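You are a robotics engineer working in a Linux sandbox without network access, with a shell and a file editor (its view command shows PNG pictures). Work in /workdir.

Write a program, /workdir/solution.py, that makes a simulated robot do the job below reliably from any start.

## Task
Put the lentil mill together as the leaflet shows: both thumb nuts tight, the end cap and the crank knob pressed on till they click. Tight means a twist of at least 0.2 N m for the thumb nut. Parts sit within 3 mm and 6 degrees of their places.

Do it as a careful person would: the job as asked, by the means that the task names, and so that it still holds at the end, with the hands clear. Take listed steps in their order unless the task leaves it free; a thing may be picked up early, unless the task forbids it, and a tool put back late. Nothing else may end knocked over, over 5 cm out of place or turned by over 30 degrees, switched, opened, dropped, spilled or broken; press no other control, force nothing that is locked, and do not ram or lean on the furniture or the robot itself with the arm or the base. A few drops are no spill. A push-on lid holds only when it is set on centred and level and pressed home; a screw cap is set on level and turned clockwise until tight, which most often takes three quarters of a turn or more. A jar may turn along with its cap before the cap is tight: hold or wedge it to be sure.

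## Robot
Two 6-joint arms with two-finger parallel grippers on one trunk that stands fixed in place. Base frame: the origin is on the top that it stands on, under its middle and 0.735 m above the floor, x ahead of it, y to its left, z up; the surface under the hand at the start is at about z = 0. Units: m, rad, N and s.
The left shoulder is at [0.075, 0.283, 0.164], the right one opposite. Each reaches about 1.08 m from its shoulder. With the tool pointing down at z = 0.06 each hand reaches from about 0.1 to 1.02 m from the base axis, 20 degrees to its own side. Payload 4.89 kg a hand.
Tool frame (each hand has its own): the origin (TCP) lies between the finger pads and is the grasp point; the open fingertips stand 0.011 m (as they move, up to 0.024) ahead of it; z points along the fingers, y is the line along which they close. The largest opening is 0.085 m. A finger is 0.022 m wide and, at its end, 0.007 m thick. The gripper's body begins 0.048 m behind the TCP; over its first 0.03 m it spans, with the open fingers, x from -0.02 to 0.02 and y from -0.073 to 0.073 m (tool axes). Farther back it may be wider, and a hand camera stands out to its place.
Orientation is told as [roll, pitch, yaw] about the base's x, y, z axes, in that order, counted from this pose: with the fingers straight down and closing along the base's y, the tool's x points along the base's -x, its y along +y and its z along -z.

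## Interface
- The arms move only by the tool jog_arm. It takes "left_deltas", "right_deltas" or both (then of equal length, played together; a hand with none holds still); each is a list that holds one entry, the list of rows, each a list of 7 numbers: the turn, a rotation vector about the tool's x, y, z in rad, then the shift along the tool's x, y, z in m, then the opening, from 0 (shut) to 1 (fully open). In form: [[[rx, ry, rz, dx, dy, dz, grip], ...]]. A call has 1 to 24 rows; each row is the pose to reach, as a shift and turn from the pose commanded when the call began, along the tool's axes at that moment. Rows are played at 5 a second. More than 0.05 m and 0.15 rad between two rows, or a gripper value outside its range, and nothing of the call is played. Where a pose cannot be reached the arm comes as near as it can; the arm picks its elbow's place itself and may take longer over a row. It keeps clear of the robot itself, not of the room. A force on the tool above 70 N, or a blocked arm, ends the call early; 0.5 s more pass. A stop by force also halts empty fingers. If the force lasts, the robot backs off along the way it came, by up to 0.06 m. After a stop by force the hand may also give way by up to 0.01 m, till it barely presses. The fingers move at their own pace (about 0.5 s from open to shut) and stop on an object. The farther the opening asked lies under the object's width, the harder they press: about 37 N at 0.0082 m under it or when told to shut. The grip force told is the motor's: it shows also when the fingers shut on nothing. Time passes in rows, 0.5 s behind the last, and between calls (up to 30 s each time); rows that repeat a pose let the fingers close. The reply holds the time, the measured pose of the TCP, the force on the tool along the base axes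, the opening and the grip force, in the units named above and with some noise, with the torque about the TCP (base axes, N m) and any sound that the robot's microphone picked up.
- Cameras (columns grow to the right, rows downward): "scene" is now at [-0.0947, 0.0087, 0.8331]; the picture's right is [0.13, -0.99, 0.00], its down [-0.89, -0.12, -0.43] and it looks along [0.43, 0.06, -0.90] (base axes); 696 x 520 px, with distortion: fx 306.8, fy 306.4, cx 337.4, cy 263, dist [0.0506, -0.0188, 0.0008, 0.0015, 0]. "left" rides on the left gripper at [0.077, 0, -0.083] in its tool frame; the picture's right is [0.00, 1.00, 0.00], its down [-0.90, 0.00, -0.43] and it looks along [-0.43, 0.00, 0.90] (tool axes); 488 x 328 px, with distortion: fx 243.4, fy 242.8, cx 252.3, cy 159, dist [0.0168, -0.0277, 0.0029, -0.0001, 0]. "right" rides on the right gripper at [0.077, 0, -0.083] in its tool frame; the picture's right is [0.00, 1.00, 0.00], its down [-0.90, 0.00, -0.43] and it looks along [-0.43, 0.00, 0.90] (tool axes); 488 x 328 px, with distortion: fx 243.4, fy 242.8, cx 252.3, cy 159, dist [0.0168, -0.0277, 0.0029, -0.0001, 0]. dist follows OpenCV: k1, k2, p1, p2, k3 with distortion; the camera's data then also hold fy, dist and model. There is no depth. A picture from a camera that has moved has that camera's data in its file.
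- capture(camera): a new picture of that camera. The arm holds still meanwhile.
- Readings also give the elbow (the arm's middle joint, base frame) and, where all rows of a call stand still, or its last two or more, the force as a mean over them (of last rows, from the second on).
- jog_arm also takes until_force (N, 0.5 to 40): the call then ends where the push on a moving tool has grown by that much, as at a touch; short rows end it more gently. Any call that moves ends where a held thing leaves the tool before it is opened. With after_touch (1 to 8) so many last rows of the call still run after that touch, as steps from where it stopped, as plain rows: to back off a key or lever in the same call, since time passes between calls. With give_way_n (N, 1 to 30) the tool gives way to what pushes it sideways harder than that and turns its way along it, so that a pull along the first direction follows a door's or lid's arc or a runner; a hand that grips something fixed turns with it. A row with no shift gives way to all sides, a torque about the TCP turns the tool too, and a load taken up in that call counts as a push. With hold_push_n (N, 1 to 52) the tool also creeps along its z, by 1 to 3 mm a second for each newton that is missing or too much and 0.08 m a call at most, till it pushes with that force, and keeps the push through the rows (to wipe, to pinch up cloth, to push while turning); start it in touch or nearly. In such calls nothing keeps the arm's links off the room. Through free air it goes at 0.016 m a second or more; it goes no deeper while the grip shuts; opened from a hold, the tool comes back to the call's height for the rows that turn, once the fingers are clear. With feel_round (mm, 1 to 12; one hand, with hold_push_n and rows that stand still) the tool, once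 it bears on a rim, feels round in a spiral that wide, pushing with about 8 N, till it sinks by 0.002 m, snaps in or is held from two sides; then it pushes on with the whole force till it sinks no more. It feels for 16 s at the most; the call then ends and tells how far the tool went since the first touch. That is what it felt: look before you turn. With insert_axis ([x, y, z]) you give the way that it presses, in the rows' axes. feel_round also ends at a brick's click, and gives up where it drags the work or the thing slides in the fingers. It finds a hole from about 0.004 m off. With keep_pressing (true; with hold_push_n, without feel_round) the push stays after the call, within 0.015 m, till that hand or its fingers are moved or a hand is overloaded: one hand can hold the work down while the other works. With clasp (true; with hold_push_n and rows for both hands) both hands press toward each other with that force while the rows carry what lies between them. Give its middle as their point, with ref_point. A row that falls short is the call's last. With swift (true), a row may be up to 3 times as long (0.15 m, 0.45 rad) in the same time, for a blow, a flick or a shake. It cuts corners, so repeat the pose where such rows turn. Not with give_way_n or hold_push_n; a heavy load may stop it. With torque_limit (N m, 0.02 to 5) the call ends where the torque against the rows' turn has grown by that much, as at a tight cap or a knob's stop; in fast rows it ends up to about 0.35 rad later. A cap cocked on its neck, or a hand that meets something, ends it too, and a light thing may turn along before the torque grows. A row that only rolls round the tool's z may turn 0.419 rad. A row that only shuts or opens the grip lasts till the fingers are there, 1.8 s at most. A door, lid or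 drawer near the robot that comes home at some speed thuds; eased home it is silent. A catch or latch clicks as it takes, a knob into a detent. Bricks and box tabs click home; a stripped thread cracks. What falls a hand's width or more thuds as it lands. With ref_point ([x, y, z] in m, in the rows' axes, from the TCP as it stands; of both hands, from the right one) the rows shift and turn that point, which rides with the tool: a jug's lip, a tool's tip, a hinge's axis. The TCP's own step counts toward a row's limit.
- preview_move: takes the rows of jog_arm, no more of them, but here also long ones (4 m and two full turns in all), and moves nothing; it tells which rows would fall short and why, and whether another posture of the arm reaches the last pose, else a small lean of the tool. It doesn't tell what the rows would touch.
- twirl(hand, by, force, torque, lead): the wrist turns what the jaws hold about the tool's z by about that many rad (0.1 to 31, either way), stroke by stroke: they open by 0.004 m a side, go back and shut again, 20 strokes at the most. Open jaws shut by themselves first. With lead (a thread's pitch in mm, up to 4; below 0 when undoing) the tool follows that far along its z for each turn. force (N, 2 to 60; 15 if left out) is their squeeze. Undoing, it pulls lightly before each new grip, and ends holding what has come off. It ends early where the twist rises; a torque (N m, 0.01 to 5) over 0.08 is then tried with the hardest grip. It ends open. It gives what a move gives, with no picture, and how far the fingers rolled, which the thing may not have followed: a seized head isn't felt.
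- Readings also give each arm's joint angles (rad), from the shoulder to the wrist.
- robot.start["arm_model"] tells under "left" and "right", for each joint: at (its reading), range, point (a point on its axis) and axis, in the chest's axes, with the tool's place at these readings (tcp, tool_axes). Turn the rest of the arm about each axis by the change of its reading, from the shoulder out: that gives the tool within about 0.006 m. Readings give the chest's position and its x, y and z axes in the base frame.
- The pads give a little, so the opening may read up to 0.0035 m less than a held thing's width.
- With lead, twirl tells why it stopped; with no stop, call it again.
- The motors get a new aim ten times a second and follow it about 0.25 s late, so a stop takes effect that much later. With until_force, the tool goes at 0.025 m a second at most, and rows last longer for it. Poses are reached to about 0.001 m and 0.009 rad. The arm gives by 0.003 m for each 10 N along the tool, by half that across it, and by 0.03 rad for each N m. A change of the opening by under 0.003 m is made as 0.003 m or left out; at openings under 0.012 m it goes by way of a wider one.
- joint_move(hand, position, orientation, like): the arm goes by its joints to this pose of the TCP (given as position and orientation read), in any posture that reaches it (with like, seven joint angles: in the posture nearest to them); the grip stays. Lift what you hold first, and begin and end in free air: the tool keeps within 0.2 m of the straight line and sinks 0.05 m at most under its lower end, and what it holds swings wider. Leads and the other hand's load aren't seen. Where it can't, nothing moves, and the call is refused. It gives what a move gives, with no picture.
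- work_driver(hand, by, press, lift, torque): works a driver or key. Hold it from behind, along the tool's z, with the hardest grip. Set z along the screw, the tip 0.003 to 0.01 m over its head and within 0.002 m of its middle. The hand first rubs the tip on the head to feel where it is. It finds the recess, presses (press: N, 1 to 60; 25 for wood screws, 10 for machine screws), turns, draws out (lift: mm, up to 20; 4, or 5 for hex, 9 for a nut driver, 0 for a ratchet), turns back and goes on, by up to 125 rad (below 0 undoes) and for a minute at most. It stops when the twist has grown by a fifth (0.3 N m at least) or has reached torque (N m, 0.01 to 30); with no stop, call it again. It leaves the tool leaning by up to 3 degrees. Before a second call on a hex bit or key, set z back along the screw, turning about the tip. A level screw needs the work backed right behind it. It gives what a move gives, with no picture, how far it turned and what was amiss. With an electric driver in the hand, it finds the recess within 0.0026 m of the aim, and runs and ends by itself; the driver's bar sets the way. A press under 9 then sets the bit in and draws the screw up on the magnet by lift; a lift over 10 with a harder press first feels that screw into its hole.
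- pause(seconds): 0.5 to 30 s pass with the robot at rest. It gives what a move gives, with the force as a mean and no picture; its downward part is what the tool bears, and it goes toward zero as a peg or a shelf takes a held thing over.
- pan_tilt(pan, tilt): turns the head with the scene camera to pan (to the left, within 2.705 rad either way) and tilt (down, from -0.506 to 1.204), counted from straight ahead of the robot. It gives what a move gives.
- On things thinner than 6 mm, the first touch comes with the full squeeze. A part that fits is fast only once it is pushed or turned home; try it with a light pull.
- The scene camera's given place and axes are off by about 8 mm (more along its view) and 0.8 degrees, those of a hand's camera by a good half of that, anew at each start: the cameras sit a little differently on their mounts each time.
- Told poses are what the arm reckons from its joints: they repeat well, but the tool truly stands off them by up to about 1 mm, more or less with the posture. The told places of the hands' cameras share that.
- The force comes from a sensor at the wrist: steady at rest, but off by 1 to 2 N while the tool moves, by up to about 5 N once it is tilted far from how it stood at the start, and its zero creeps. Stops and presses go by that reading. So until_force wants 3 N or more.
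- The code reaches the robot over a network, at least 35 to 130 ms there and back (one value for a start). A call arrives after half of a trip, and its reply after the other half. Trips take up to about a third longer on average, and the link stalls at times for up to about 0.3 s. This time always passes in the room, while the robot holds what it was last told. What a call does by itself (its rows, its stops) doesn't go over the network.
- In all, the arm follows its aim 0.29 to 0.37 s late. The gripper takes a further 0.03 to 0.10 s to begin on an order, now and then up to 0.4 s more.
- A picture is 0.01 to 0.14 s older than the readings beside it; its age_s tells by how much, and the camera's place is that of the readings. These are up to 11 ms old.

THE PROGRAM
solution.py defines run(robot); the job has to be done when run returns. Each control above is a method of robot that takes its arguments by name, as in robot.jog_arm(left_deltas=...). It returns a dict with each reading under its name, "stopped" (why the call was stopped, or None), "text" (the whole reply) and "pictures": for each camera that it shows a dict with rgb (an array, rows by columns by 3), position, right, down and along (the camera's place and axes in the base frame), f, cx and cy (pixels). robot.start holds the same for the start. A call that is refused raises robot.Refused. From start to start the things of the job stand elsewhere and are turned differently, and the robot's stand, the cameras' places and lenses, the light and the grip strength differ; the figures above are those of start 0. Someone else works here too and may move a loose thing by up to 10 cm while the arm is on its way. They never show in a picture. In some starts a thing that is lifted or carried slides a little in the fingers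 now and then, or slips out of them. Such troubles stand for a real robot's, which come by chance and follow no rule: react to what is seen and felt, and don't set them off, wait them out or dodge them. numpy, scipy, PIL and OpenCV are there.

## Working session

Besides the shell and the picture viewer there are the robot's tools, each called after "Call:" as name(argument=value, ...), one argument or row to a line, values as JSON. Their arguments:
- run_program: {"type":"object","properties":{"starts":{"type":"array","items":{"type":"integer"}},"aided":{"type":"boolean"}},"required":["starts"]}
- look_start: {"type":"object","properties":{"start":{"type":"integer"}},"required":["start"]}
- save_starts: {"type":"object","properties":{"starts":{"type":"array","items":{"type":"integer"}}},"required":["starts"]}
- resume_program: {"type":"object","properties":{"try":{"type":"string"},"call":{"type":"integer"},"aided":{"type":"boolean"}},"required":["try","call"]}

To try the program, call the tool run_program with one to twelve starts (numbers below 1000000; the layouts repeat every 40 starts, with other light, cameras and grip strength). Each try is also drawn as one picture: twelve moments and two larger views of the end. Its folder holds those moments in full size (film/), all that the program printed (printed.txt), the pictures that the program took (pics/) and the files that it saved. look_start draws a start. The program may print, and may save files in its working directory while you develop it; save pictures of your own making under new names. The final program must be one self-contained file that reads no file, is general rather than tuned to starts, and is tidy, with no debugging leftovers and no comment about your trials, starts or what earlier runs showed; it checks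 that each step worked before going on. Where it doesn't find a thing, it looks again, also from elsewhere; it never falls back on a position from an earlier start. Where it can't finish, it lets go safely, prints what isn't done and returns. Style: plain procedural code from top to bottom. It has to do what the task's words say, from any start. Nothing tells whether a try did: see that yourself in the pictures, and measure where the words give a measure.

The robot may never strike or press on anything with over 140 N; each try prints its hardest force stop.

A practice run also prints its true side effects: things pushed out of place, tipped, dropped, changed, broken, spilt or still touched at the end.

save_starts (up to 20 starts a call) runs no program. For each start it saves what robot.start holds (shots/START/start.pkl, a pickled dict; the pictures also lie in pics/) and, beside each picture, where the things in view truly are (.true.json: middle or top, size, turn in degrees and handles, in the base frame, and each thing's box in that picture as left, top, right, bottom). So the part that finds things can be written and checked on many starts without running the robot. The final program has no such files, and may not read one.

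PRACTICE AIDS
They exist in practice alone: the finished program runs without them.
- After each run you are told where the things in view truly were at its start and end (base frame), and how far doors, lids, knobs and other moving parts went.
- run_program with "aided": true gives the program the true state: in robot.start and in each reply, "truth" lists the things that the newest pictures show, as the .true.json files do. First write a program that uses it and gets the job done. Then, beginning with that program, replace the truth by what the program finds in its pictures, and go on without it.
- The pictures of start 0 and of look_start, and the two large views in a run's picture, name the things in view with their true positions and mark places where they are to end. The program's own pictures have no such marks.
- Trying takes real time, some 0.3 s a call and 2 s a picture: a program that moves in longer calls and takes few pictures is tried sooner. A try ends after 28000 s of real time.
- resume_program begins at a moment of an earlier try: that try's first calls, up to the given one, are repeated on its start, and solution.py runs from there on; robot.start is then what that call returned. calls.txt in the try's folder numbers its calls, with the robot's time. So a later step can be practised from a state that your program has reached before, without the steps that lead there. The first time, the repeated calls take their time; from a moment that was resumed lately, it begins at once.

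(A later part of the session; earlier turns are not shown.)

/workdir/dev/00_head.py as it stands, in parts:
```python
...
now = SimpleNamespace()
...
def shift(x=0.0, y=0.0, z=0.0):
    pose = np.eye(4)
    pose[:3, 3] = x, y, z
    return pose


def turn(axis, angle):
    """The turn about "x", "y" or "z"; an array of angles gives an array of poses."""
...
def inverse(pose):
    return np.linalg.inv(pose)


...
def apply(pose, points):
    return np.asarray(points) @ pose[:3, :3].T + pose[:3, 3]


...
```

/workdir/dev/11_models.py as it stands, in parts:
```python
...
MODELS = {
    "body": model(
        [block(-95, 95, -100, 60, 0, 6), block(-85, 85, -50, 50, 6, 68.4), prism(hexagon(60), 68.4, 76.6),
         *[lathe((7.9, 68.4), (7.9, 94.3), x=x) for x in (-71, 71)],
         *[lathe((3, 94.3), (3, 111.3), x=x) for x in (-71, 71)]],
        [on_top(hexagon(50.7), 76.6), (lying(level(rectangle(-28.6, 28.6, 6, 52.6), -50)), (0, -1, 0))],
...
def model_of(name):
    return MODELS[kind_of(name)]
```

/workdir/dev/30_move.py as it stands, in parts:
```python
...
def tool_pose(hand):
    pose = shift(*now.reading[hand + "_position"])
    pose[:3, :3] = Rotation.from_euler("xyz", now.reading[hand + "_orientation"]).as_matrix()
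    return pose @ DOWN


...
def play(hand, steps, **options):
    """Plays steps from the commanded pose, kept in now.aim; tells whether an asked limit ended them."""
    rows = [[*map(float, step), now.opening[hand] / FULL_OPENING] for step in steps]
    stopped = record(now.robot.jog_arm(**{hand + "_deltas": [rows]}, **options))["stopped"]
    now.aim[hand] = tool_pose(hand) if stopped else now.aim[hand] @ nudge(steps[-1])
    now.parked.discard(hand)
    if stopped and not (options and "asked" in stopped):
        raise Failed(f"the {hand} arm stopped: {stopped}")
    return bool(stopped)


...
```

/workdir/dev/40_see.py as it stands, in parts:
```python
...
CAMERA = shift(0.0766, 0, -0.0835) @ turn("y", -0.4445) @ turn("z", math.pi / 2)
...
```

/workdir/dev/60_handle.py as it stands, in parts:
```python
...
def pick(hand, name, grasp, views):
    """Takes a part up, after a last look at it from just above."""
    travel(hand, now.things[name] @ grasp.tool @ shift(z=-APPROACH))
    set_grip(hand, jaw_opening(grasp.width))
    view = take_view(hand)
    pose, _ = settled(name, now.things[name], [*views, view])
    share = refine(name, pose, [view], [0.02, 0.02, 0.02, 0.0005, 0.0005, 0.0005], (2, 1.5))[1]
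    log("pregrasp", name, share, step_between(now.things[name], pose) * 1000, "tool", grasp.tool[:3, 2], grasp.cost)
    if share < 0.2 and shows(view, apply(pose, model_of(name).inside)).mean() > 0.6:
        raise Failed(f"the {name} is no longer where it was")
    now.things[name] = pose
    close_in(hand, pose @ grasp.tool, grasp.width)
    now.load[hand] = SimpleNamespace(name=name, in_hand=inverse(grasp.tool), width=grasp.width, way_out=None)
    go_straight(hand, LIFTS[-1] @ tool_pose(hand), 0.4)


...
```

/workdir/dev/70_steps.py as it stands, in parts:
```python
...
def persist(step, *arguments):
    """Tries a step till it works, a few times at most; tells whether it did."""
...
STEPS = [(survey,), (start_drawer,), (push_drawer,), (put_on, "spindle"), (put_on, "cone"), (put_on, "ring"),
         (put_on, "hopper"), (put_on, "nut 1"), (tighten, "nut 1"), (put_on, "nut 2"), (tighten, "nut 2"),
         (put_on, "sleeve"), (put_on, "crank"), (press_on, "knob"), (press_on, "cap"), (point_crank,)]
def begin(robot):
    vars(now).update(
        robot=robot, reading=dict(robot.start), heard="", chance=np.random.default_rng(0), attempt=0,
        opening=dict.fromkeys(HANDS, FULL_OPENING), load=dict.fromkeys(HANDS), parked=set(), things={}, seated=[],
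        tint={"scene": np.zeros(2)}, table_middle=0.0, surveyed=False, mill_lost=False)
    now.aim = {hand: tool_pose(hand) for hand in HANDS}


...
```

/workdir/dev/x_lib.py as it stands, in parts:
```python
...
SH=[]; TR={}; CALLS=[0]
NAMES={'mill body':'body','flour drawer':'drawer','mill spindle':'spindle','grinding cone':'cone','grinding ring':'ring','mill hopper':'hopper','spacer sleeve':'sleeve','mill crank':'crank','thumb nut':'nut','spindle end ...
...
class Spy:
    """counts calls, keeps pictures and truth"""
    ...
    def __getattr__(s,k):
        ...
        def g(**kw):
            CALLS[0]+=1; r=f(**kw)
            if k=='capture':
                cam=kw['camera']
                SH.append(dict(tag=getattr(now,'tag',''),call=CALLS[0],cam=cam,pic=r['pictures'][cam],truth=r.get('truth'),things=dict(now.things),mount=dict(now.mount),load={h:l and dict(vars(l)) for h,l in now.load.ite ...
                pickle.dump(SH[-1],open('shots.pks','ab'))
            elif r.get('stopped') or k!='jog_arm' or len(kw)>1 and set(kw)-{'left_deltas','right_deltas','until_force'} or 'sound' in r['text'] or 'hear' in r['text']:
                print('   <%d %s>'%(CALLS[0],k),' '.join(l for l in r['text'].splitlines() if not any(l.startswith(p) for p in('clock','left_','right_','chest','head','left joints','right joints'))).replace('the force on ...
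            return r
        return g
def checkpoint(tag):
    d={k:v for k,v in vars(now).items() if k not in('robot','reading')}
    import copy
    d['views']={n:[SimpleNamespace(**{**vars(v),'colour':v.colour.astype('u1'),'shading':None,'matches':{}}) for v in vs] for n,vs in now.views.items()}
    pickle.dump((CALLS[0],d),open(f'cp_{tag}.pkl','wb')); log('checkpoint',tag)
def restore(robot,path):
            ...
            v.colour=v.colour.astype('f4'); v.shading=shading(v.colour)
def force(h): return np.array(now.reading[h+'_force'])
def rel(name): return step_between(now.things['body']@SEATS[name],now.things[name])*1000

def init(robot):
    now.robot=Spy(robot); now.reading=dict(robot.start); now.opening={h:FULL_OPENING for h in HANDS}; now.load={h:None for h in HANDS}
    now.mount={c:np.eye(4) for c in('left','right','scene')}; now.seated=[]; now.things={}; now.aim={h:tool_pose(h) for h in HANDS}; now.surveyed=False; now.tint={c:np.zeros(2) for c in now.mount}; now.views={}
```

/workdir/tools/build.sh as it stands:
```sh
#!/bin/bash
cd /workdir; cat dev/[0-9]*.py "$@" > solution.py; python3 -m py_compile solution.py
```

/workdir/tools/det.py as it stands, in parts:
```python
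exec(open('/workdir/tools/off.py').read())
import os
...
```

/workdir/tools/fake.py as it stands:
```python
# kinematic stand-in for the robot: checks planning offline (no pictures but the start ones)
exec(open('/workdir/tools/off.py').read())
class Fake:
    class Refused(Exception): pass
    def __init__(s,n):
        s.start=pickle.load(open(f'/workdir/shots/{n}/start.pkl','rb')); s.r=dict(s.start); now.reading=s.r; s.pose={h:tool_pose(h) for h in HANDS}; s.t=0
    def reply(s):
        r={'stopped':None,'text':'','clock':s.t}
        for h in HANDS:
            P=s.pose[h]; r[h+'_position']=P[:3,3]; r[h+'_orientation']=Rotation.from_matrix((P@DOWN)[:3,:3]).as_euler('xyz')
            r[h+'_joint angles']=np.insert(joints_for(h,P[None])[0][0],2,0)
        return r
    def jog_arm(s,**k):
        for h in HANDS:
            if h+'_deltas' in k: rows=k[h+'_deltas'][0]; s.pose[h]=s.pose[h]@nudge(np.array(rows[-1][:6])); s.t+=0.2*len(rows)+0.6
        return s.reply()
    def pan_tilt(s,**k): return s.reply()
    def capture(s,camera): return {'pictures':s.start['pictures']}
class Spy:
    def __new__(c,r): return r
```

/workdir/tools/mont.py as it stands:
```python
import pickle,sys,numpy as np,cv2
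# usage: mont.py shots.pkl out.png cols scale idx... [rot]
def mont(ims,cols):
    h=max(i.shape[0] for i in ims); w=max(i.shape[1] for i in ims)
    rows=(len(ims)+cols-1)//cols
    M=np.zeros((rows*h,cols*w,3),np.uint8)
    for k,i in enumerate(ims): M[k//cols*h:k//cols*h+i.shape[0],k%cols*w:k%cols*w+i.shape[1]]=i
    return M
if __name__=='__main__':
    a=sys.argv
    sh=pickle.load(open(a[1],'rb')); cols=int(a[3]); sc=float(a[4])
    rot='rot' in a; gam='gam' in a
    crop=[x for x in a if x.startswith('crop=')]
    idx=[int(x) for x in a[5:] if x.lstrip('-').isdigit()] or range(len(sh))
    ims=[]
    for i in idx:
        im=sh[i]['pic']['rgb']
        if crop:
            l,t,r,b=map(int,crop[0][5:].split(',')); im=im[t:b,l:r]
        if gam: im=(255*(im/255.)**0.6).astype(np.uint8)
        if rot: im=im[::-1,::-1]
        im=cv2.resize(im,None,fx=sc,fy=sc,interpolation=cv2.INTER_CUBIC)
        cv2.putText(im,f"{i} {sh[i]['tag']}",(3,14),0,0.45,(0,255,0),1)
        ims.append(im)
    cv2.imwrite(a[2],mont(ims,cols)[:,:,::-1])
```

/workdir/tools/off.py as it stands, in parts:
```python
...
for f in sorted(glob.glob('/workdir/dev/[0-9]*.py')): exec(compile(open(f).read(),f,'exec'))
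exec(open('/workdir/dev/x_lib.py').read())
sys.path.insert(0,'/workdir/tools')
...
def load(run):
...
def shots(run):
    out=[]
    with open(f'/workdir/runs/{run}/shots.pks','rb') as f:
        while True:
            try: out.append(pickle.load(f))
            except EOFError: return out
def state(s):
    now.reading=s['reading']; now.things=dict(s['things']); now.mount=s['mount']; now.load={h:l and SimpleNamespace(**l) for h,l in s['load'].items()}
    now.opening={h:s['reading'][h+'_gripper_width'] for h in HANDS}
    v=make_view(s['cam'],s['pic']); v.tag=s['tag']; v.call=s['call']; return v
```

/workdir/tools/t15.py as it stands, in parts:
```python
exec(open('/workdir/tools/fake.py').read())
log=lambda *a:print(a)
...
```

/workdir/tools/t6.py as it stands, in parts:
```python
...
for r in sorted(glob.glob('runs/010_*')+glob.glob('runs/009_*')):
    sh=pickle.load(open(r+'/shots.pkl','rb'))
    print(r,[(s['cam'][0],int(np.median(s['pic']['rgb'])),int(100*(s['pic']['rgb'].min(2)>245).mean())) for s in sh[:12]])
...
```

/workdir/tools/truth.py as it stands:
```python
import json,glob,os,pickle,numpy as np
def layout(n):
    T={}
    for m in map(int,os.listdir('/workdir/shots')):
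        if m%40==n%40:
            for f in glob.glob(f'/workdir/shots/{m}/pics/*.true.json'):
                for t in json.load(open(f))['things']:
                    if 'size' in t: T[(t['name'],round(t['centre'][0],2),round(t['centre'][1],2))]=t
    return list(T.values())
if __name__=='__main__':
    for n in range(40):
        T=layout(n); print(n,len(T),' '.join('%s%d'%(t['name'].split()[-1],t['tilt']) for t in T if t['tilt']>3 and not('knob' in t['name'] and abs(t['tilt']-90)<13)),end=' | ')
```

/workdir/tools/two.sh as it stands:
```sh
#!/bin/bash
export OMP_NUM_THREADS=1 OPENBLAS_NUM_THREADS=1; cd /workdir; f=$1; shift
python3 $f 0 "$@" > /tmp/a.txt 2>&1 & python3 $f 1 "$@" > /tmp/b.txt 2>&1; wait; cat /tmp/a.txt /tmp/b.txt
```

```bash
cd /workdir && python3 - <<'EOF'
p='dev/30_move.py'; s=open(p).read()
s=s.replace('''not (options and "asked" in stopped)''','''not (options and any(word in stopped for word in ("asked", "torque", "twist")))''')
open(p,'w').write(s)
p='dev/x_lib.py'; s=open(p).read()
s=s[:s.index('def init(robot)')]+'def init(robot): begin(Spy(robot))\n'
open(p,'w').write(s)
p='tools/fake.py'; s=open(p).read()
s=s.replace("r={'stopped':None,'text':'','clock':s.t}","r={'stopped':None,'text':'','clock':s.t,'heard':'snap'}")
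s=s.replace("    def pan_tilt","    def twirl(s,**k): s.t+=25; return {**s.reply(),'stopped':'torque'}\n    def pan_tilt")
open(p,'w').write(s)
EOF
cat > tools/plan.py <<'EOF'
# whole job with a kinematic robot and perfect perception
exec(open('/workdir/tools/fake.py').read())
from truth import layout
def world(n):
    T=layout(n)
    for run in glob.glob(f'/workdir/runs/0*_start{n}'):
        if run[14:17] in('009','010','024'):
            S=shots(run[14:]) if os.path.exists(run+'/shots.pks') else pickle.load(open(run+'/shots.pkl','rb')) if os.path.exists(run+'/shots.pkl') else []
            T+=[t for s in S[:15] for t in s.get('truth') or [] if 'size' in t]
    W={}; rng=np.random.default_rng(n); U=[]
    for t in sorted(T,key=lambda t:('board' not in t['name'],-t['centre'][1])):
        if any(u['name']==t['name'] and np.linalg.norm(np.subtract(u['centre'],t['centre']))<0.02 for u in U): continue
        U.append(t); k=NAMES[t['name']]; name=k if k not in('nut','board') else k+(' 2' if k+' 1' in W else ' 1'); c=np.array(t['centre']); yaw=np.radians(t['yaw']); d=rng.uniform(0,6.28)
        if k=='board': c[2]=0.005
        if 3<t['tilt']<60:
            e=[(np.abs(apply(inverse(W[b]),c))[:2]-[.135,.15],W[b]) for b in W if 'board' in b]
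            if e:
                o,B=min(e,key=lambda e:abs(e[0].max())); a=o.argmax(); v=B[:3,a]*np.sign(apply(inverse(B),c)[a]); d=math.atan2(v[1],v[0])
        W[name]=shift(*c)@turn('z',d)@turn('y',np.radians(t['tilt']))@turn('z',yaw-d)@shift(*-MODELS[k].middle)
    if 'spindle' not in W and 'board 1' in W: W['spindle']=W['board 1']@shift(.08,0,.01)
    W['holder']=shift(*W['spindle'][:2,3],0.01)
    return W
if os.path.exists('/workdir/tools/worlds.pkl'): WORLDS=pickle.load(open('/workdir/tools/worlds.pkl','rb'))
else: WORLDS={n:world(n) for n in range(40)}; pickle.dump(WORLDS,open('/workdir/tools/worlds.pkl','wb'))
def take_view(c): L['pics']+=1; return SimpleNamespace(told=tool_pose(c)@CAMERA,camera=c)
def best_fit(name,*a,**k):
    P=now.things[name]; low=apply(P,model_of(name).corners)[:,2].min()
    return shift(z=0.0034 if name in L['moved'] and (low<-0.002 or 0.005<low<0.008) else 0)@P,0.7
likeness=lambda *a:0.7; settled=lambda n,p,v:(p,0.7); refine=lambda n,p,*a,**k:(p,0.7); shows=lambda v,p:np.ones(1); holds=lambda *a:True
def log(*a):
    if a[0]=='aside': L['moved'].append(a[1]); print('[%s %s %d>%d]'%(a[1],a[2][0],math.degrees(a[4]),math.degrees(a[5])),end=' ')
    if a[0]=='pregrasp' and a[-1]>4.5: print('(%s %.1f)'%(a[1],a[-1]),end=' ')
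_print=print
def job(n):
    global L; L={'pics':0,'moved':[]}; t0=time.time()
    init(Fake(n)); now.things=dict(WORLDS[n]); now.surveyed=True; now.mount={c:np.eye(4) for c in('left','right','scene')}
    nap=[t for m in os.listdir('/workdir/shots') if int(m)%40==n for f in glob.glob(f'/workdir/shots/{m}/pics/*.true.json') for t in json.load(open(f))['things'] if t['name']=='napkin']
    now.table_middle=(nap[0]['centre'][1]+0.594 if nap else round(now.things['leaflet'][1,3]/0.05)*0.05)-0.01
    print(n,end=': '); persist(clear_hands)
    for step in STEPS[1:]:
        name=step[1] if len(step)>1 else 'drawer' if 'drawer' in step[0].__name__ else 'knob'
        if name not in now.things or name in('knob','cap') and 'crank' not in now.things: print('-'+name,end=' '); continue
        if not persist(*step): print('FAILED',end=' '); break
    persist(clear_hands); print('%dp %.0f/%.0fs'%(L['pics'],now.robot.t,time.time()-t0),flush=True)
import json
if len(sys.argv)>1:
    for n in ([int(a) for a in sys.argv[2:]] or list(range(40)))[int(sys.argv[1])::2]: job(n)
EOF
python3 tools/plan.py && timeout 550 tools/two.sh tools/plan.py 20 7 14 34
```

```text
20: 62p 647/69s
14: start_drawer : there is no clear way for the left arm
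[knob r 90>0] [knob r 0>0] [knob r 0>0] [knob r 0>0] [knob r 0>0] put_on sleeve: there is no way to take hold of the sleeve
put_on sleeve: neither camera can get a view
put_on sleeve: neither camera can get a view
put_on sleeve: neither camera can get a view
put_on sleeve: neither camera can get a view
put_on sleeve: neither camera can get a view
FAILED 63p 727/95s
/workdir/dev/30_move.py:35: UserWarning: Gimbal lock detected. Setting third angle to zero since it is not possible to uniquely determine all angles.
  stopped = record(now.robot.jog_arm(**{hand + "_deltas": [rows]}, **options))["stopped"]
7: [nut 1 r 180>70] [cap r 87>90] 68p 769/64s
34: 62p 653/46s
```

```bash
cd /workdir && python3 - <<'EOF'
p='dev/x_lib.py'; s=open(p).read()
a=s.index('def checkpoint'); b=s.index('def force(h)')
s=s[:a]+'''def checkpoint(tag):
    pickle.dump((CALLS[0],{k:v for k,v in vars(now).items() if k not in('robot','reading')}),open(f'cp_{tag}.pkl','wb')); log('checkpoint',tag,'cpu %.0f'%time.process_time())
def restore(robot,path):
    CALLS[0],d=pickle.load(open(path,'rb')); vars(now).update(d); now.robot=Spy(robot); now.reading=dict(robot.start); now.reading.update(robot.pause(seconds=0.5)); CALLS[0]+=1
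'''+s[b:]
s=s.replace("pickle.dump(SH[-1],open('shots.pks','ab'))","pickle.dump(SH.pop(),open('shots.pks','ab'))").replace("mount=dict(now.mount),","mount=dict(now.mount),tint=dict(now.tint),middle=now.table_middle,seated=list(now.seated),")
s=s.replace("""            elif r.get('stopped') or k!='jog_arm'""","""            elif r.get('stopped') and 'as was asked;' not in r['stopped'] or r.get('heard') or k=='twirl': print('   <%d %s>'%(CALLS[0],k),r.get('stopped'),r.get('heard'),r.get('fingers rolled'),flush=True)
            elif 0 and k!='jog_arm'""")
open(p,'w').write(s)
p='tools/off.py'; s=open(p).read()
s=s.replace("    now.opening={h:s['reading']","    now.tint=s.get('tint'); now.table_middle=s.get('middle'); now.seated=s.get('seated'); now.surveyed=True; now.chance=np.random.default_rng(0); now.attempt=0\n    now.opening={h:s['reading']")
open(p,'w').write(s)
EOF
cat > dev/x_run.py <<'EOF'
_run,_persist=run,persist
def persist(step,*a):
    now.tag=tag='_'.join([step.__name__,*a]).replace(' ','')
    ok=_persist(step,*a)
    if ok: checkpoint(tag)
    return ok
def run(robot): _run(Spy(robot))
EOF
tools/build.sh dev/x_lib.py dev/x_run.py
(OMP_NUM_THREADS=1 nice -n 19 python3 -W ignore tools/plan.py 0 $(for i in $(seq 0 39); do echo $i $i; done) > /tmp/plan_all.txt 2>&1 &)
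```

```text
(no output)
```

Call:
run_program(
  starts=[20,1,17,30],
  aided=true,
)

```text
start 20: the program ran to its end; ended at 669 s after 339 calls; force stops 0; side effects: none; picture: runs/025_start20/film.png
truly, at the start (base frame, m): mill body middle [0.323, 0.014, 0.056], turned -86.0 degrees; flour drawer middle [0.345, 0.394, 0.031], turned 89.0 degrees; mill spindle middle [0.34, 0.22, 0.071], turned -90.0 degrees; grinding cone middle [0.21, 0.287, 0.022], turned -14.0 degrees; grinding ring middle [0.235, 0.382, 0.023], turned -93.0 degrees; mill hopper middle [0.442, -0.332, 0.032], turned -103.0 degrees; spacer sleeve middle [0.275, -0.281, 0.016], turned 179.0 degrees; mill crank middle [0.336, -0.288, 0.021], turned -97.0 degrees; thumb nut middle [0.218, -0.151, 0.023], turned 3.0 degrees; thumb nut middle [0.443, -0.096, 0.013], turned 100.0 degrees; spindle end cap middle [0.282, -0.49, 0.01], turned 149.0 degrees; wooden crank knob middle [0.321, -0.152, 0.024], turned 17.0 degrees; lentil mill leaflet middle [0.617, 0.006, 0.133], turned -89.0 degrees; mill parts board middle [0.34, 0.3, 0.013], turned -90.0 degrees; mill parts board middle [0.331, -0.291, 0.005], turned -97.0 degrees
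truly, at the end (base frame, m): mill body middle [0.323, 0.014, 0.056], turned -86.0 degrees; flour drawer middle [0.224, 0.008, 0.026], turned -86.0 degrees; mill spindle middle [0.34, 0.22, 0.071], turned -90.0 degrees; grinding cone middle [0.21, 0.287, 0.022], turned -14.0 degrees; grinding ring middle [0.235, 0.382, 0.023], turned -93.0 degrees; mill hopper middle [0.442, -0.332, 0.032], turned -103.0 degrees; spacer sleeve middle [0.275, -0.281, 0.016], turned 179.0 degrees; mill crank middle [0.336, -0.288, 0.021], turned -97.0 degrees; thumb nut middle [0.218, -0.151, 0.023], turned 3.0 degrees; thumb nut middle [0.443, -0.096, 0.013], turned 100.0 degrees; spindle end cap middle [0.282, -0.49, 0.01], turned 149.0 degrees; wooden crank knob middle [0.321, -0.152, 0.024], turned 17.0 degrees; mill parts board middle [0.34, 0.3, 0.013], turned -90.0 degrees; napkin middle [0.281, -0.594, 0.022], its own corners [[0.389, -0.596, 0.006], [0.291, -0.558, 0.001], [0.171, -0.568, 0.001], [0.26, -0.652, 0.001]], 16% lying open; mill parts board middle [0.331, -0.291, 0.005], turned -97.0 degrees
 push drawer 44.2 [-1.7 -0.5  0.5]
[223 436s] push drawer 43.58 [-1.4 -1.4  1.2]
[226 441s] push drawer 44.32 [-1.7 -1.5  1.1]
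[229 445s] push drawer 43.93 [-1.2 -0.8  0.5]
[232 450s] push drawer 44.1 [-1.4 -0.9  0.5]
[235 454s] push drawer 43.78 [-1.7 -1.3  0.7]
[238 459s] push drawer 43.56 [-0.8 -0.5  0.4]
[241 464s] push drawer 44.2 [-2.  -0.7  0.8]
start_drawer : the drawer does not go in
[250 478s] at drawer 0.2087 [ -1.62 -24.59  43.13   2.44   0.08   0.64]
[252 482s] at drawer 0.1818 [  0.47 -27.91  43.74   2.5    0.38   0.83]
[254 485s] at drawer 0.195 [ -1.17 -30.75   0.25   1.41  -0.21   2.16]
[256 488s] inspect drawer 0.4911 0.4911 [147.51  -7.18  -3.4   -0.63   1.1   -6.36]
[258 492s] inspect drawer 0.4474 0.5011 0.3992 [-5.5  -0.95 -0.31  0.73 -0.46 -0.36]
[262 505s] pregrasp drawer 0.8109 [ 7.91 -0.92  0.26  0.07  0.06 -0.26] tool [-0.   -0.26 -0.97] 0.7795
[265 511s] grip 0.0559 27.3
[268 514s] mill 0 [ 0. -0.  0. -0.  0. -0.]
start_drawer : the mill is no longer where it was
[274 527s] body 0.5916
[284 550s] at drawer 0.1833 [-8.13  9.65 16.33  0.49 -0.21  3.02]
[286 553s] at drawer 0.1828 [ 6.61  0.96 32.77  1.01  0.3   2.99]
[288 556s] at drawer 0.2335 [21.96 -4.1  72.08  2.3  -0.05  3.12]
[290 558s] inspect drawer 0.7445 0.7445 [150.36   3.07  -6.39   1.    -0.01  -6.15]
[292 563s] inspect drawer 0.7305 0.7135 0.7537 [ 3.91  7.92  3.08 -1.1  -0.01 -0.82]
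[295 572s] pregrasp drawer 0.8134 [ 3.45 -0.19  0.88  0.22  0.17  0.32] tool [-0.   -0.26 -0.97] 0.7795
[298 578s] grip 0.0559 27
[301 582s] mill 0 [ 0.  0.  0. -0.  0.  0.]
start_drawer : the mill is no longer where it was
[307 596s] body 0.5926
[317 624s] at drawer 0.1633 [-7.84 16.16 -3.87 -0.33 -0.09  2.52]
[319 627s] at drawer 0.1878 [25.65 10.14 24.71  0.4   0.44  3.25]
[321 630s] at drawer 0.2169 [20.94  5.39 46.44  0.82  0.87  3.27]
[323 634s] inspect drawer 0.8123 0.8123 [154.08   6.3   -1.73   0.55   0.79  -6.62]
[325 639s] inspect drawer 0.7519 0.8095 0.7046 [ 4.4   1.8  -1.62 -0.46  0.25 -0.76]
[328 646s] pregrasp drawer 0.7938 [ 2.1  -0.77  0.87  0.02  0.27  0.03] tool [-0.   -0.26 -0.97] 0.7846
[331 652s] grip 0.0559 27.8
[334 655s] mill 0 [ 0. -0. -0.  0.  0.  0.]
start_drawer : the mill is no longer where it was
Not done: start_drawer, push_drawer, put_on spindle, put_on cone, put_on ring, put_on hopper, put_on nut 1, tighten nut 1, put_on nut 2, tighten nut 2, put_on sleeve, put_on crank, press_on knob, press_on cap, point_crank
[339 669s] checkpoint clear_hands cpu 143

start 1: the program ran to its end; ended at 740 s after 379 calls; force stops 0; side effects: none; picture: runs/025_start1/film.png
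truly, at the start (base frame, m): mill body middle [0.306, -0.01, 0.056], turned -88.0 degrees; flour drawer middle [0.362, 0.433, 0.031], turned 125.0 degrees; mill spindle middle [0.318, 0.232, 0.071], turned -87.0 degrees; grinding cone middle [0.309, 0.14, 0.012], turned 162.0 degrees; grinding ring middle [0.401, 0.217, 0.023], turned 2.0 degrees; mill hopper middle [0.51, -0.337, 0.029], turned -14.0 degrees; spacer sleeve middle [0.477, 0.038, 0.006], turned -62.0 degrees; mill crank middle [0.335, -0.333, 0.021], turned -87.0 degrees; thumb nut middle [0.427, -0.078, 0.013], turned 25.0 degrees; thumb nut middle [0.316, -0.141, 0.013], turned 131.0 degrees; wooden crank knob middle [0.15, -0.197, 0.012], turned 126.0 degrees; lentil mill leaflet middle [0.62, 0.026, 0.133], turned -87.0 degrees; mill parts board middle [0.314, 0.312, 0.013], turned -87.0 degrees; mill parts board middle [0.33, -0.336, 0.005], turned -87.0 degrees
truly, at the end (base frame, m): mill body middle [0.306, -0.01, 0.056], turned -88.0 degrees; flour drawer middle [0.207, -0.013, 0.026], turned -88.0 degrees; mill spindle middle [0.318, 0.232, 0.071], turned -87.0 degrees; grinding cone middle [0.309, 0.14, 0.012], turned 162.0 degrees; grinding ring middle [0.401, 0.217, 0.023], turned 2.0 degrees; mill hopper middle [0.51, -0.337, 0.029], turned -14.0 degrees; spacer sleeve middle [0.477, 0.038, 0.006], turned -62.0 degrees; mill crank middle [0.335, -0.333, 0.021], turned -87.0 degrees; thumb nut middle [0.427, -0.078, 0.013], turned 25.0 degrees; thumb nut middle [0.316, -0.141, 0.013], turned 131.0 degrees; spindle end cap middle [0.301, -0.499, 0.01], turned -168.0 degrees; wooden crank knob middle [0.15, -0.197, 0.012], turned 126.0 degrees; mill parts board middle [0.33,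 -0.336, 0.005], turned -87.0 degrees; napkin middle [0.281, -0.594, 0.022], its own corners [[0.389, -0.596, 0.006], [0.291, -0.558, 0.001], [0.171, -0.568, 0.001], [0.26, -0.652, 0.001]], 16% lying open; mill parts board middle [0.314, 0.312, 0.013], turned -87.0 degrees
3 -0.4]
[258 527s] mill 0.7471 [-0.03  0.01 -0.23 -0.03  0.26 -0.1 ]
[261 537s] load drawer 2 0.6309 [ 6.82 -9.81 -3.12  0.52 -0.02  0.25]
[263 542s] push drawer 44.32 [-1.  -0.3 -0.6]
[266 546s] push drawer 44.58 [-1.   0.1 -0.3]
[269 550s] push drawer 44.11 [-1.   0.  -0.2]
[272 555s] push drawer 44.59 [-1.   0.3 -1. ]
[275 559s] push drawer 44.01 [-0.7 -0.1 -0.8]
[278 564s] push drawer 44.22 [-0.8  0.2 -0.9]
[281 568s] push drawer 44.53 [-1.   0.2 -0.5]
[284 573s] push drawer 44.25 [-1.4  0.4 -0.6]
[287 577s] push drawer 44.41 [-1.2 -0.2 -0.5]
[290 582s] push drawer 44.29 [-1.1  0.2 -1. ]
[293 586s] push drawer 44.05 [-1.1  0.4 -1.1]
[296 591s] push drawer 44.22 [-1.2  0.3 -0.6]
[299 595s] push drawer 44.34 [-1.1  0.2 -0.5]
start_drawer : the drawer does not go in
[308 610s] at drawer 0.1731 [-5.5   7.71  0.94  0.68  0.02  3.22]
[310 615s] at drawer 0.1787 [ 23.32  -2.58 -18.57   0.75   0.53   2.46]
[313 623s] at drawer 0.1821 [61.81 -2.23  1.61  1.08  1.03  1.65]
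[315 625s] inspect drawer 0.7233 0.7233 [145.95   6.16  -5.7    0.56   0.32  -7.25]
[317 631s] inspect drawer 0.7291 0.7057 0.7598 [-10.23   4.1    5.74  -0.53  -0.39  -0.05]
[321 643s] pregrasp drawer 0.8219 [12.5  -0.94 -1.39 -0.01  0.41 -0.17] tool [-0.   -0.26 -0.97] 0.7789
[324 648s] grip 0.0559 40.3
[327 652s] mill 0.7121 [-0.12  0.01 -0.39  0.18 -0.17  0.09]
[327 652s] load drawer 1 0.6102 [ 2.56 -7.66 -4.06  0.52 -0.11  0.15]
[329 656s] push drawer 43.55 [-1.4 -0.1 -1.2]
[331 657s] mill 0.7167 [-0.13 -0.04  0.71 -0.25 -0.04  0.21]
[334 665s] load drawer 2 0.6097 [ 5.17 -8.29 -3.34  0.24 -0.    0.21]
[336 670s] push drawer 44.43 [-1.3  0.3 -0.6]
[339 674s] push drawer 44.15 [-1.3  0.7 -0.8]
[342 679s] push drawer 44.11 [-1.5 -0.3 -0.9]
[345 683s] push drawer 43.84 [-1.5 -0.1 -0.7]
[348 688s] push drawer 43.96 [-1.4 -0.1 -0.9]
[351 692s] push drawer 43.82 [-1.4  0.5 -0.8]
[354 697s] push drawer 44.02 [-1.3  0.6 -0.9]
[357 702s] push drawer 43.76 [-1.3  0.1 -0.5]
[360 706s] push drawer 43.84 [-1.6 -0.2 -1. ]
[363 711s] push drawer 43.87 [-1.6  0.  -1. ]
[366 715s] push drawer 43.99 [-1.7  0.2 -0.5]
[369 720s] push drawer 43.87 [-1.8  0.2 -0.9]
[372 724s] push drawer 43.45 [-1.8  0.1 -0.8]
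start_drawer : the drawer does not go in
Not done: start_drawer, push_drawer, put_on spindle, put_on cone, put_on ring, put_on hopper, put_on nut 1, tighten nut 1, put_on nut 2, tighten nut 2, put_on sleeve, put_on crank, press_on knob, press_on cap, point_crank
[379 740s] checkpoint clear_hands cpu 131

start 17: the program ran to its end; ended at 918 s after 448 calls; force stops 0; side effects: none; picture: runs/025_start17/film.png
truly, at the start (base frame, m): mill body middle [0.289, -0.056, 0.056], turned -87.0 degrees; flour drawer middle [0.285, 0.383, 0.028], turned 135.0 degrees; mill spindle middle [0.331, 0.145, 0.071], turned -85.0 degrees; grinding cone middle [0.432, 0.043, 0.012], turned 177.0 degrees; grinding ring middle [0.486, 0.252, 0.019], turned 67.0 degrees; mill hopper middle [0.479, -0.403, 0.031], turned 108.0 degrees; spacer sleeve middle [0.353, -0.216, 0.006], turned 166.0 degrees; mill crank middle [0.326, -0.391, 0.021], turned -85.0 degrees; thumb nut middle [0.209, -0.19, 0.013], turned 119.0 degrees; mill parts board middle [0.321, -0.394, 0.005], turned -85.0 degrees; lentil mill leaflet middle [0.627, -0.086, 0.133], turned -90.0 degrees; mill parts board middle [0.324, 0.225, 0.013], turned -85.0 degrees; napkin middle [0.282, -0.644, 0.022], its own corners [[0.389, -0.646, 0.006], [0.291, -0.608, 0.001], [0.171, -0.618, 0.001], [0.261, -0.702, 0.001]], 16% lying open
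truly, at the end (base frame, m): mill body middle [0.289, -0.056, 0.056], turned -87.0 degrees; flour drawer middle [0.261, 0.26, 0.031], turned 90.0 degrees; mill spindle middle [0.331, 0.145, 0.071], turned -91.0 degrees; grinding cone middle [0.432, 0.043, 0.012], turned 177.0 degrees; grinding ring middle [0.486, 0.252, 0.019], turned 67.0 degrees; mill hopper middle [0.479, -0.403, 0.031], turned 108.0 degrees; spacer sleeve middle [0.353, -0.216, 0.006], turned 166.0 degrees; mill crank middle [0.326, -0.391, 0.021], turned -85.0 degrees; thumb nut middle [0.209, -0.19, 0.013], turned 119.0 degrees; spindle end cap middle [0.295, -0.551, 0.008], turned 173.0 degrees; wooden crank knob middle [0.115, -0.303, 0.013], turned -61.0 degrees; mill parts board middle [0.321, -0.394, 0.005], turned -85.0 degrees; napkin middle [0.282, -0.644, 0.022], its own corners [[0.389, -0.646, 0.006], [0.291, -0.608, 0.001], [0.171, -0.618, 0.001], [0.261, -0.702, 0.001]], 16% lying open; mill parts board middle [0.324, 0.225, 0.013], turned -85.0 degrees
sh drawer 6.565 [ 0.3 -0.7 -3.5]
[332 683s] push drawer 10.7 [-0.8  0.1 -3.9]
[335 687s] push drawer 7.254 [-0.9 -0.8 -4.1]
[338 691s] push drawer 10 [ 0.  -0.4 -3.6]
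[341 696s] push drawer 7.598 [ 2.7  0.  -3.9]
start_drawer : the drawer does not go in
[354 728s] at drawer 0.163 [-11.51  -0.36 -15.16  -0.34  -0.48   0.07]
[356 732s] at drawer 0.1087 [-10.4    5.93 -11.15   0.05  -0.38  -0.66]
[359 740s] at drawer 0.1099 [16.71 -0.79  0.93 -0.48  0.48 -1.72]
[363 748s] inspect drawer 0.7778 0.7778 [ 7.43 -6.05 -1.62  0.52 -0.32 -4.97]
[365 754s] inspect drawer 0.7628 0.7655 0.7772 [-10.78  -0.89   1.38  -0.09  -0.22   0.18]
[368 762s] pregrasp drawer 0.042 [ 0.    0.01 -0.07 -0.01  0.    0.01] tool [-0. -0. -1.] 0.75
start_drawer : the drawer is no longer where it was
[371 770s] at drawer 0.1075 [16.65 -5.09  0.91 -0.07  0.16 -0.73]
[373 773s] at drawer 0.1531 [61.17 -3.99  0.38  0.14  0.35 -0.81]
[375 777s] at drawer 0.1655 [60.61 -2.42 -0.38  0.18  0.56 -4.03]
[379 786s] inspect drawer 0.3779 0.3779 [   0.98 -319.16   39.51  -49.14   27.53   -1.11]
[381 790s] inspect drawer 0.7247 0.6571 0.7867 [  4.05 322.55  -3.76 -18.08   0.16   7.33]
[384 797s] pregrasp drawer 0.795 [-0.1  -0.07  1.3   0.1  -0.03  0.14] tool [ 0.    0.26 -0.97] 0.7786
[387 802s] grip 0.0561 34.4
[392 818s] mill 0.6643 [ 8.22  0.17 -2.85 -0.23 -0.36  0.38]
[392 818s] load drawer 1 0.6943 [-5.01 -0.77  1.16  0.4   0.03 -0.34]
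[394 821s] push drawer 42.94 [-1.1  0.2 -0.7]
[396 822s] mill 0.6194 [ 0.43 -0.44  0.68 -0.16 -0.06 -0.16]
[399 832s] load drawer 2 0.6967 [ 3.05  0.4   1.5   0.09  0.01 -0.26]
[401 837s] push drawer 42.84 [-1.1 -0.6 -1. ]
[404 842s] push drawer 43.05 [-1.  -0.2 -0.4]
[407 846s] push drawer 42.87 [-1.5  0.6 -1.5]
[410 850s] push drawer 43.18 [-0.5 -0.8 -1.7]
[413 855s] push drawer 42.91 [-1.1  0.  -1. ]
[416 859s] push drawer 42.79 [-0.9 -0.3 -1.6]
[419 864s] push drawer 43.07 [-0.7  0.2 -0.7]
[422 868s] push drawer 42.97 [-1.1 -0.1 -0.2]
[425 872s] push drawer 43.28 [-0.5 -0.5 -1.2]
[428 877s] push drawer 42.85 [-1.2 -0.3 -1.5]
[431 881s] push drawer 42.72 [-1.   0.3 -0.9]
[434 886s] push drawer 42.77 [-1.8 -0.9 -1.2]
[437 890s] push drawer 42.87 [-1.  -0.4 -0.6]
start_drawer : the drawer does not go in
Not done: start_drawer, push_drawer, put_on spindle, put_on cone, put_on ring, put_on hopper, put_on nut 1, tighten nut 1, put_on nut 2, tighten nut 2, put_on sleeve, put_on crank, press_on knob, press_on cap, point_crank
[448 918s] checkpoint clear_hands cpu 125

start 30: the program ran to its end; ended at 513 s after 226 calls; force stops 0; side effects: none; picture: runs/025_start30/film.png
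truly, at the start (base frame, m): mill body middle [0.325, 0.052, 0.056], turned -93.0 degrees; flour drawer middle [0.386, 0.348, 0.031], turned 93.0 degrees; mill spindle middle [0.34, 0.261, 0.071], turned -90.0 degrees; grinding cone middle [0.181, 0.125, 0.012], turned -70.0 degrees; grinding ring middle [0.269, 0.456, 0.023], turned -73.0 degrees; mill hopper middle [0.176, -0.15, 0.029], turned 11.0 degrees; spacer sleeve middle [0.244, -0.303, 0.016], turned -176.0 degrees; mill crank middle [0.315, -0.293, 0.021], turned -89.0 degrees; thumb nut middle [0.204, 0.016, 0.013], turned -88.0 degrees; thumb nut middle [0.305, -0.402, 0.023], turned -149.0 degrees; wooden crank knob middle [0.375, -0.214, 0.023], turned -55.0 degrees; lentil mill leaflet middle [0.625, 0.032, 0.133], turned -92.0 degrees; napkin middle [0.282, -0.544, 0.022], its own corners [[0.389, -0.546, 0.006], [0.291, -0.508, 0.001], [0.171, -0.518, 0.001], [0.261, -0.602, 0.001]], 16% lying open
truly, at the end (base frame, m): mill body middle [0.325, 0.052, 0.056], turned -93.0 degrees; flour drawer middle [0.4, 0.39, 0.031], turned 120.0 degrees; mill spindle middle [0.34, 0.261, 0.071], turned -90.0 degrees; grinding cone middle [0.237, 0.289, 0.022], turned -94.0 degrees; grinding ring middle [0.269, 0.456, 0.023], turned -73.0 degrees; mill hopper middle [0.176, -0.15, 0.029], turned 11.0 degrees; spacer sleeve middle [0.244, -0.303, 0.016], turned -176.0 degrees; mill crank middle [0.315, -0.293, 0.021], turned -89.0 degrees; thumb nut middle [0.42, -0.37, 0.023], turned -150.0 degrees; thumb nut middle [0.305, -0.402, 0.023], turned -149.0 degrees; wooden crank knob middle [0.379, -0.212, 0.022], turned 3.0 degrees; mill parts board middle [0.31, -0.296, 0.005], turned -89.0 degrees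; napkin middle [0.282, -0.544, 0.022], its own corners [[0.389, -0.546, 0.006], [0.291, -0.508, 0.001], [0.171, -0.518, 0.001], [0.261, -0.602, 0.001]], 16% lying open; mill parts board middle [0.34, 0.341, 0.013], turned -90.0 degrees
.64]
[133 324s] inspect drawer 0.7729 0.8066 0.7503 [ 3.63 -1.95  2.09  0.46  0.31 -0.69]
[136 331s] pregrasp drawer 0.8343 [-2.46 -0.58 -0.79  0.18 -0.05 -0.03] tool [-0. -0. -1.] 0.75
[139 337s] grip 0.0559 27.9
start_drawer : there is no clear way for the left arm
[150 360s] at drawer 0.1331 [-29.67   3.25   1.29  -0.04  -0.03   1.43]
[152 363s] at drawer 0.09453 [-25.47  -8.04  -2.43  -0.25   0.59  -1.08]
[154 366s] at drawer 0.1395 [-60.06  -3.03   0.2    0.06  -0.59  -2.03]
[156 370s] inspect drawer 0.7593 0.7593 [-5.34  9.68  3.08 -0.01 -0.4   0.59]
[158 375s] inspect drawer 0.5226 0.756 0.2945 [ 3.85 -3.05 -1.31  0.15 -0.01 -0.18]
[162 386s] pregrasp drawer 0.8132 [0.31 0.08 0.2  0.11 0.11 0.09] tool [ 0.    0.26 -0.97] 0.7854
[165 392s] grip 0.0559 27.1
   <166 jog_arm> stopped in row 6 (left hand): the held thing left the tool; the commanded pose is now the measured one None None
start_drawer : the left arm stopped: stopped in row 6 (left hand): the held thing left the tool; the commanded pose is now the measured one
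[172 403s] at drawer 0.1535 [11.99  2.6  -2.4   0.26  0.12 -0.27]
[174 407s] at drawer 0.0968 [12.    2.04 -2.36  0.37  0.36 -1.  ]
[176 410s] at drawer 0.1049 [-24.75   5.07  19.39   0.13   1.53   3.07]
[178 413s] inspect drawer 0.1886 0.1886 [181.11 316.93 135.54  14.93   5.89 -42.13]
[181 418s] seek drawer 0.7914
[184 423s] inspect drawer 0.7503 0.7503 [14.85  9.89 -1.38 -0.63  0.4  -0.77]
[186 428s] inspect drawer 0.7408 0.7398 0.7499 [ 5.76 -1.5   1.43  0.25  0.29 -0.78]
[189 434s] pregrasp drawer 0.813 [-0.84  0.29  0.4   0.14 -0.01 -0.01] tool [-0. -0. -1.] 0.75
[192 440s] grip 0.0559 28
start_drawer : there is no clear way for the left arm
[203 463s] at drawer 0.09989 [-35.61  -9.71  -0.15   0.16  -1.5   -0.25]
[205 466s] at drawer 0.1715 [50.1   2.53 -1.62  0.57  1.51  0.29]
[207 470s] at drawer 0.1655 [49.68  8.49 -2.22  0.25  1.39  2.18]
[209 474s] inspect drawer 0.8 0.8 [ 3.5   2.17 -0.86 -0.49 -0.59 -0.96]
[211 478s] inspect drawer 0.7581 0.7969 0.747 [ 0.16 -0.67  1.    0.18  0.11 -0.3 ]
[214 486s] pregrasp drawer 0.8458 [-1.84 -0.67 -1.76  0.2  -0.01  0.05] tool [-0. -0. -1.] 0.75
[217 492s] grip 0.0559 28
start_drawer : there is no clear way for the left arm
Not done: start_drawer, push_drawer, put_on spindle, put_on cone, put_on ring, put_on hopper, put_on nut 1, tighten nut 1, put_on nut 2, tighten nut 2, put_on sleeve, put_on crank, press_on knob, press_on cap, point_crank
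[226 514s] checkpoint clear_hands cpu 130
```

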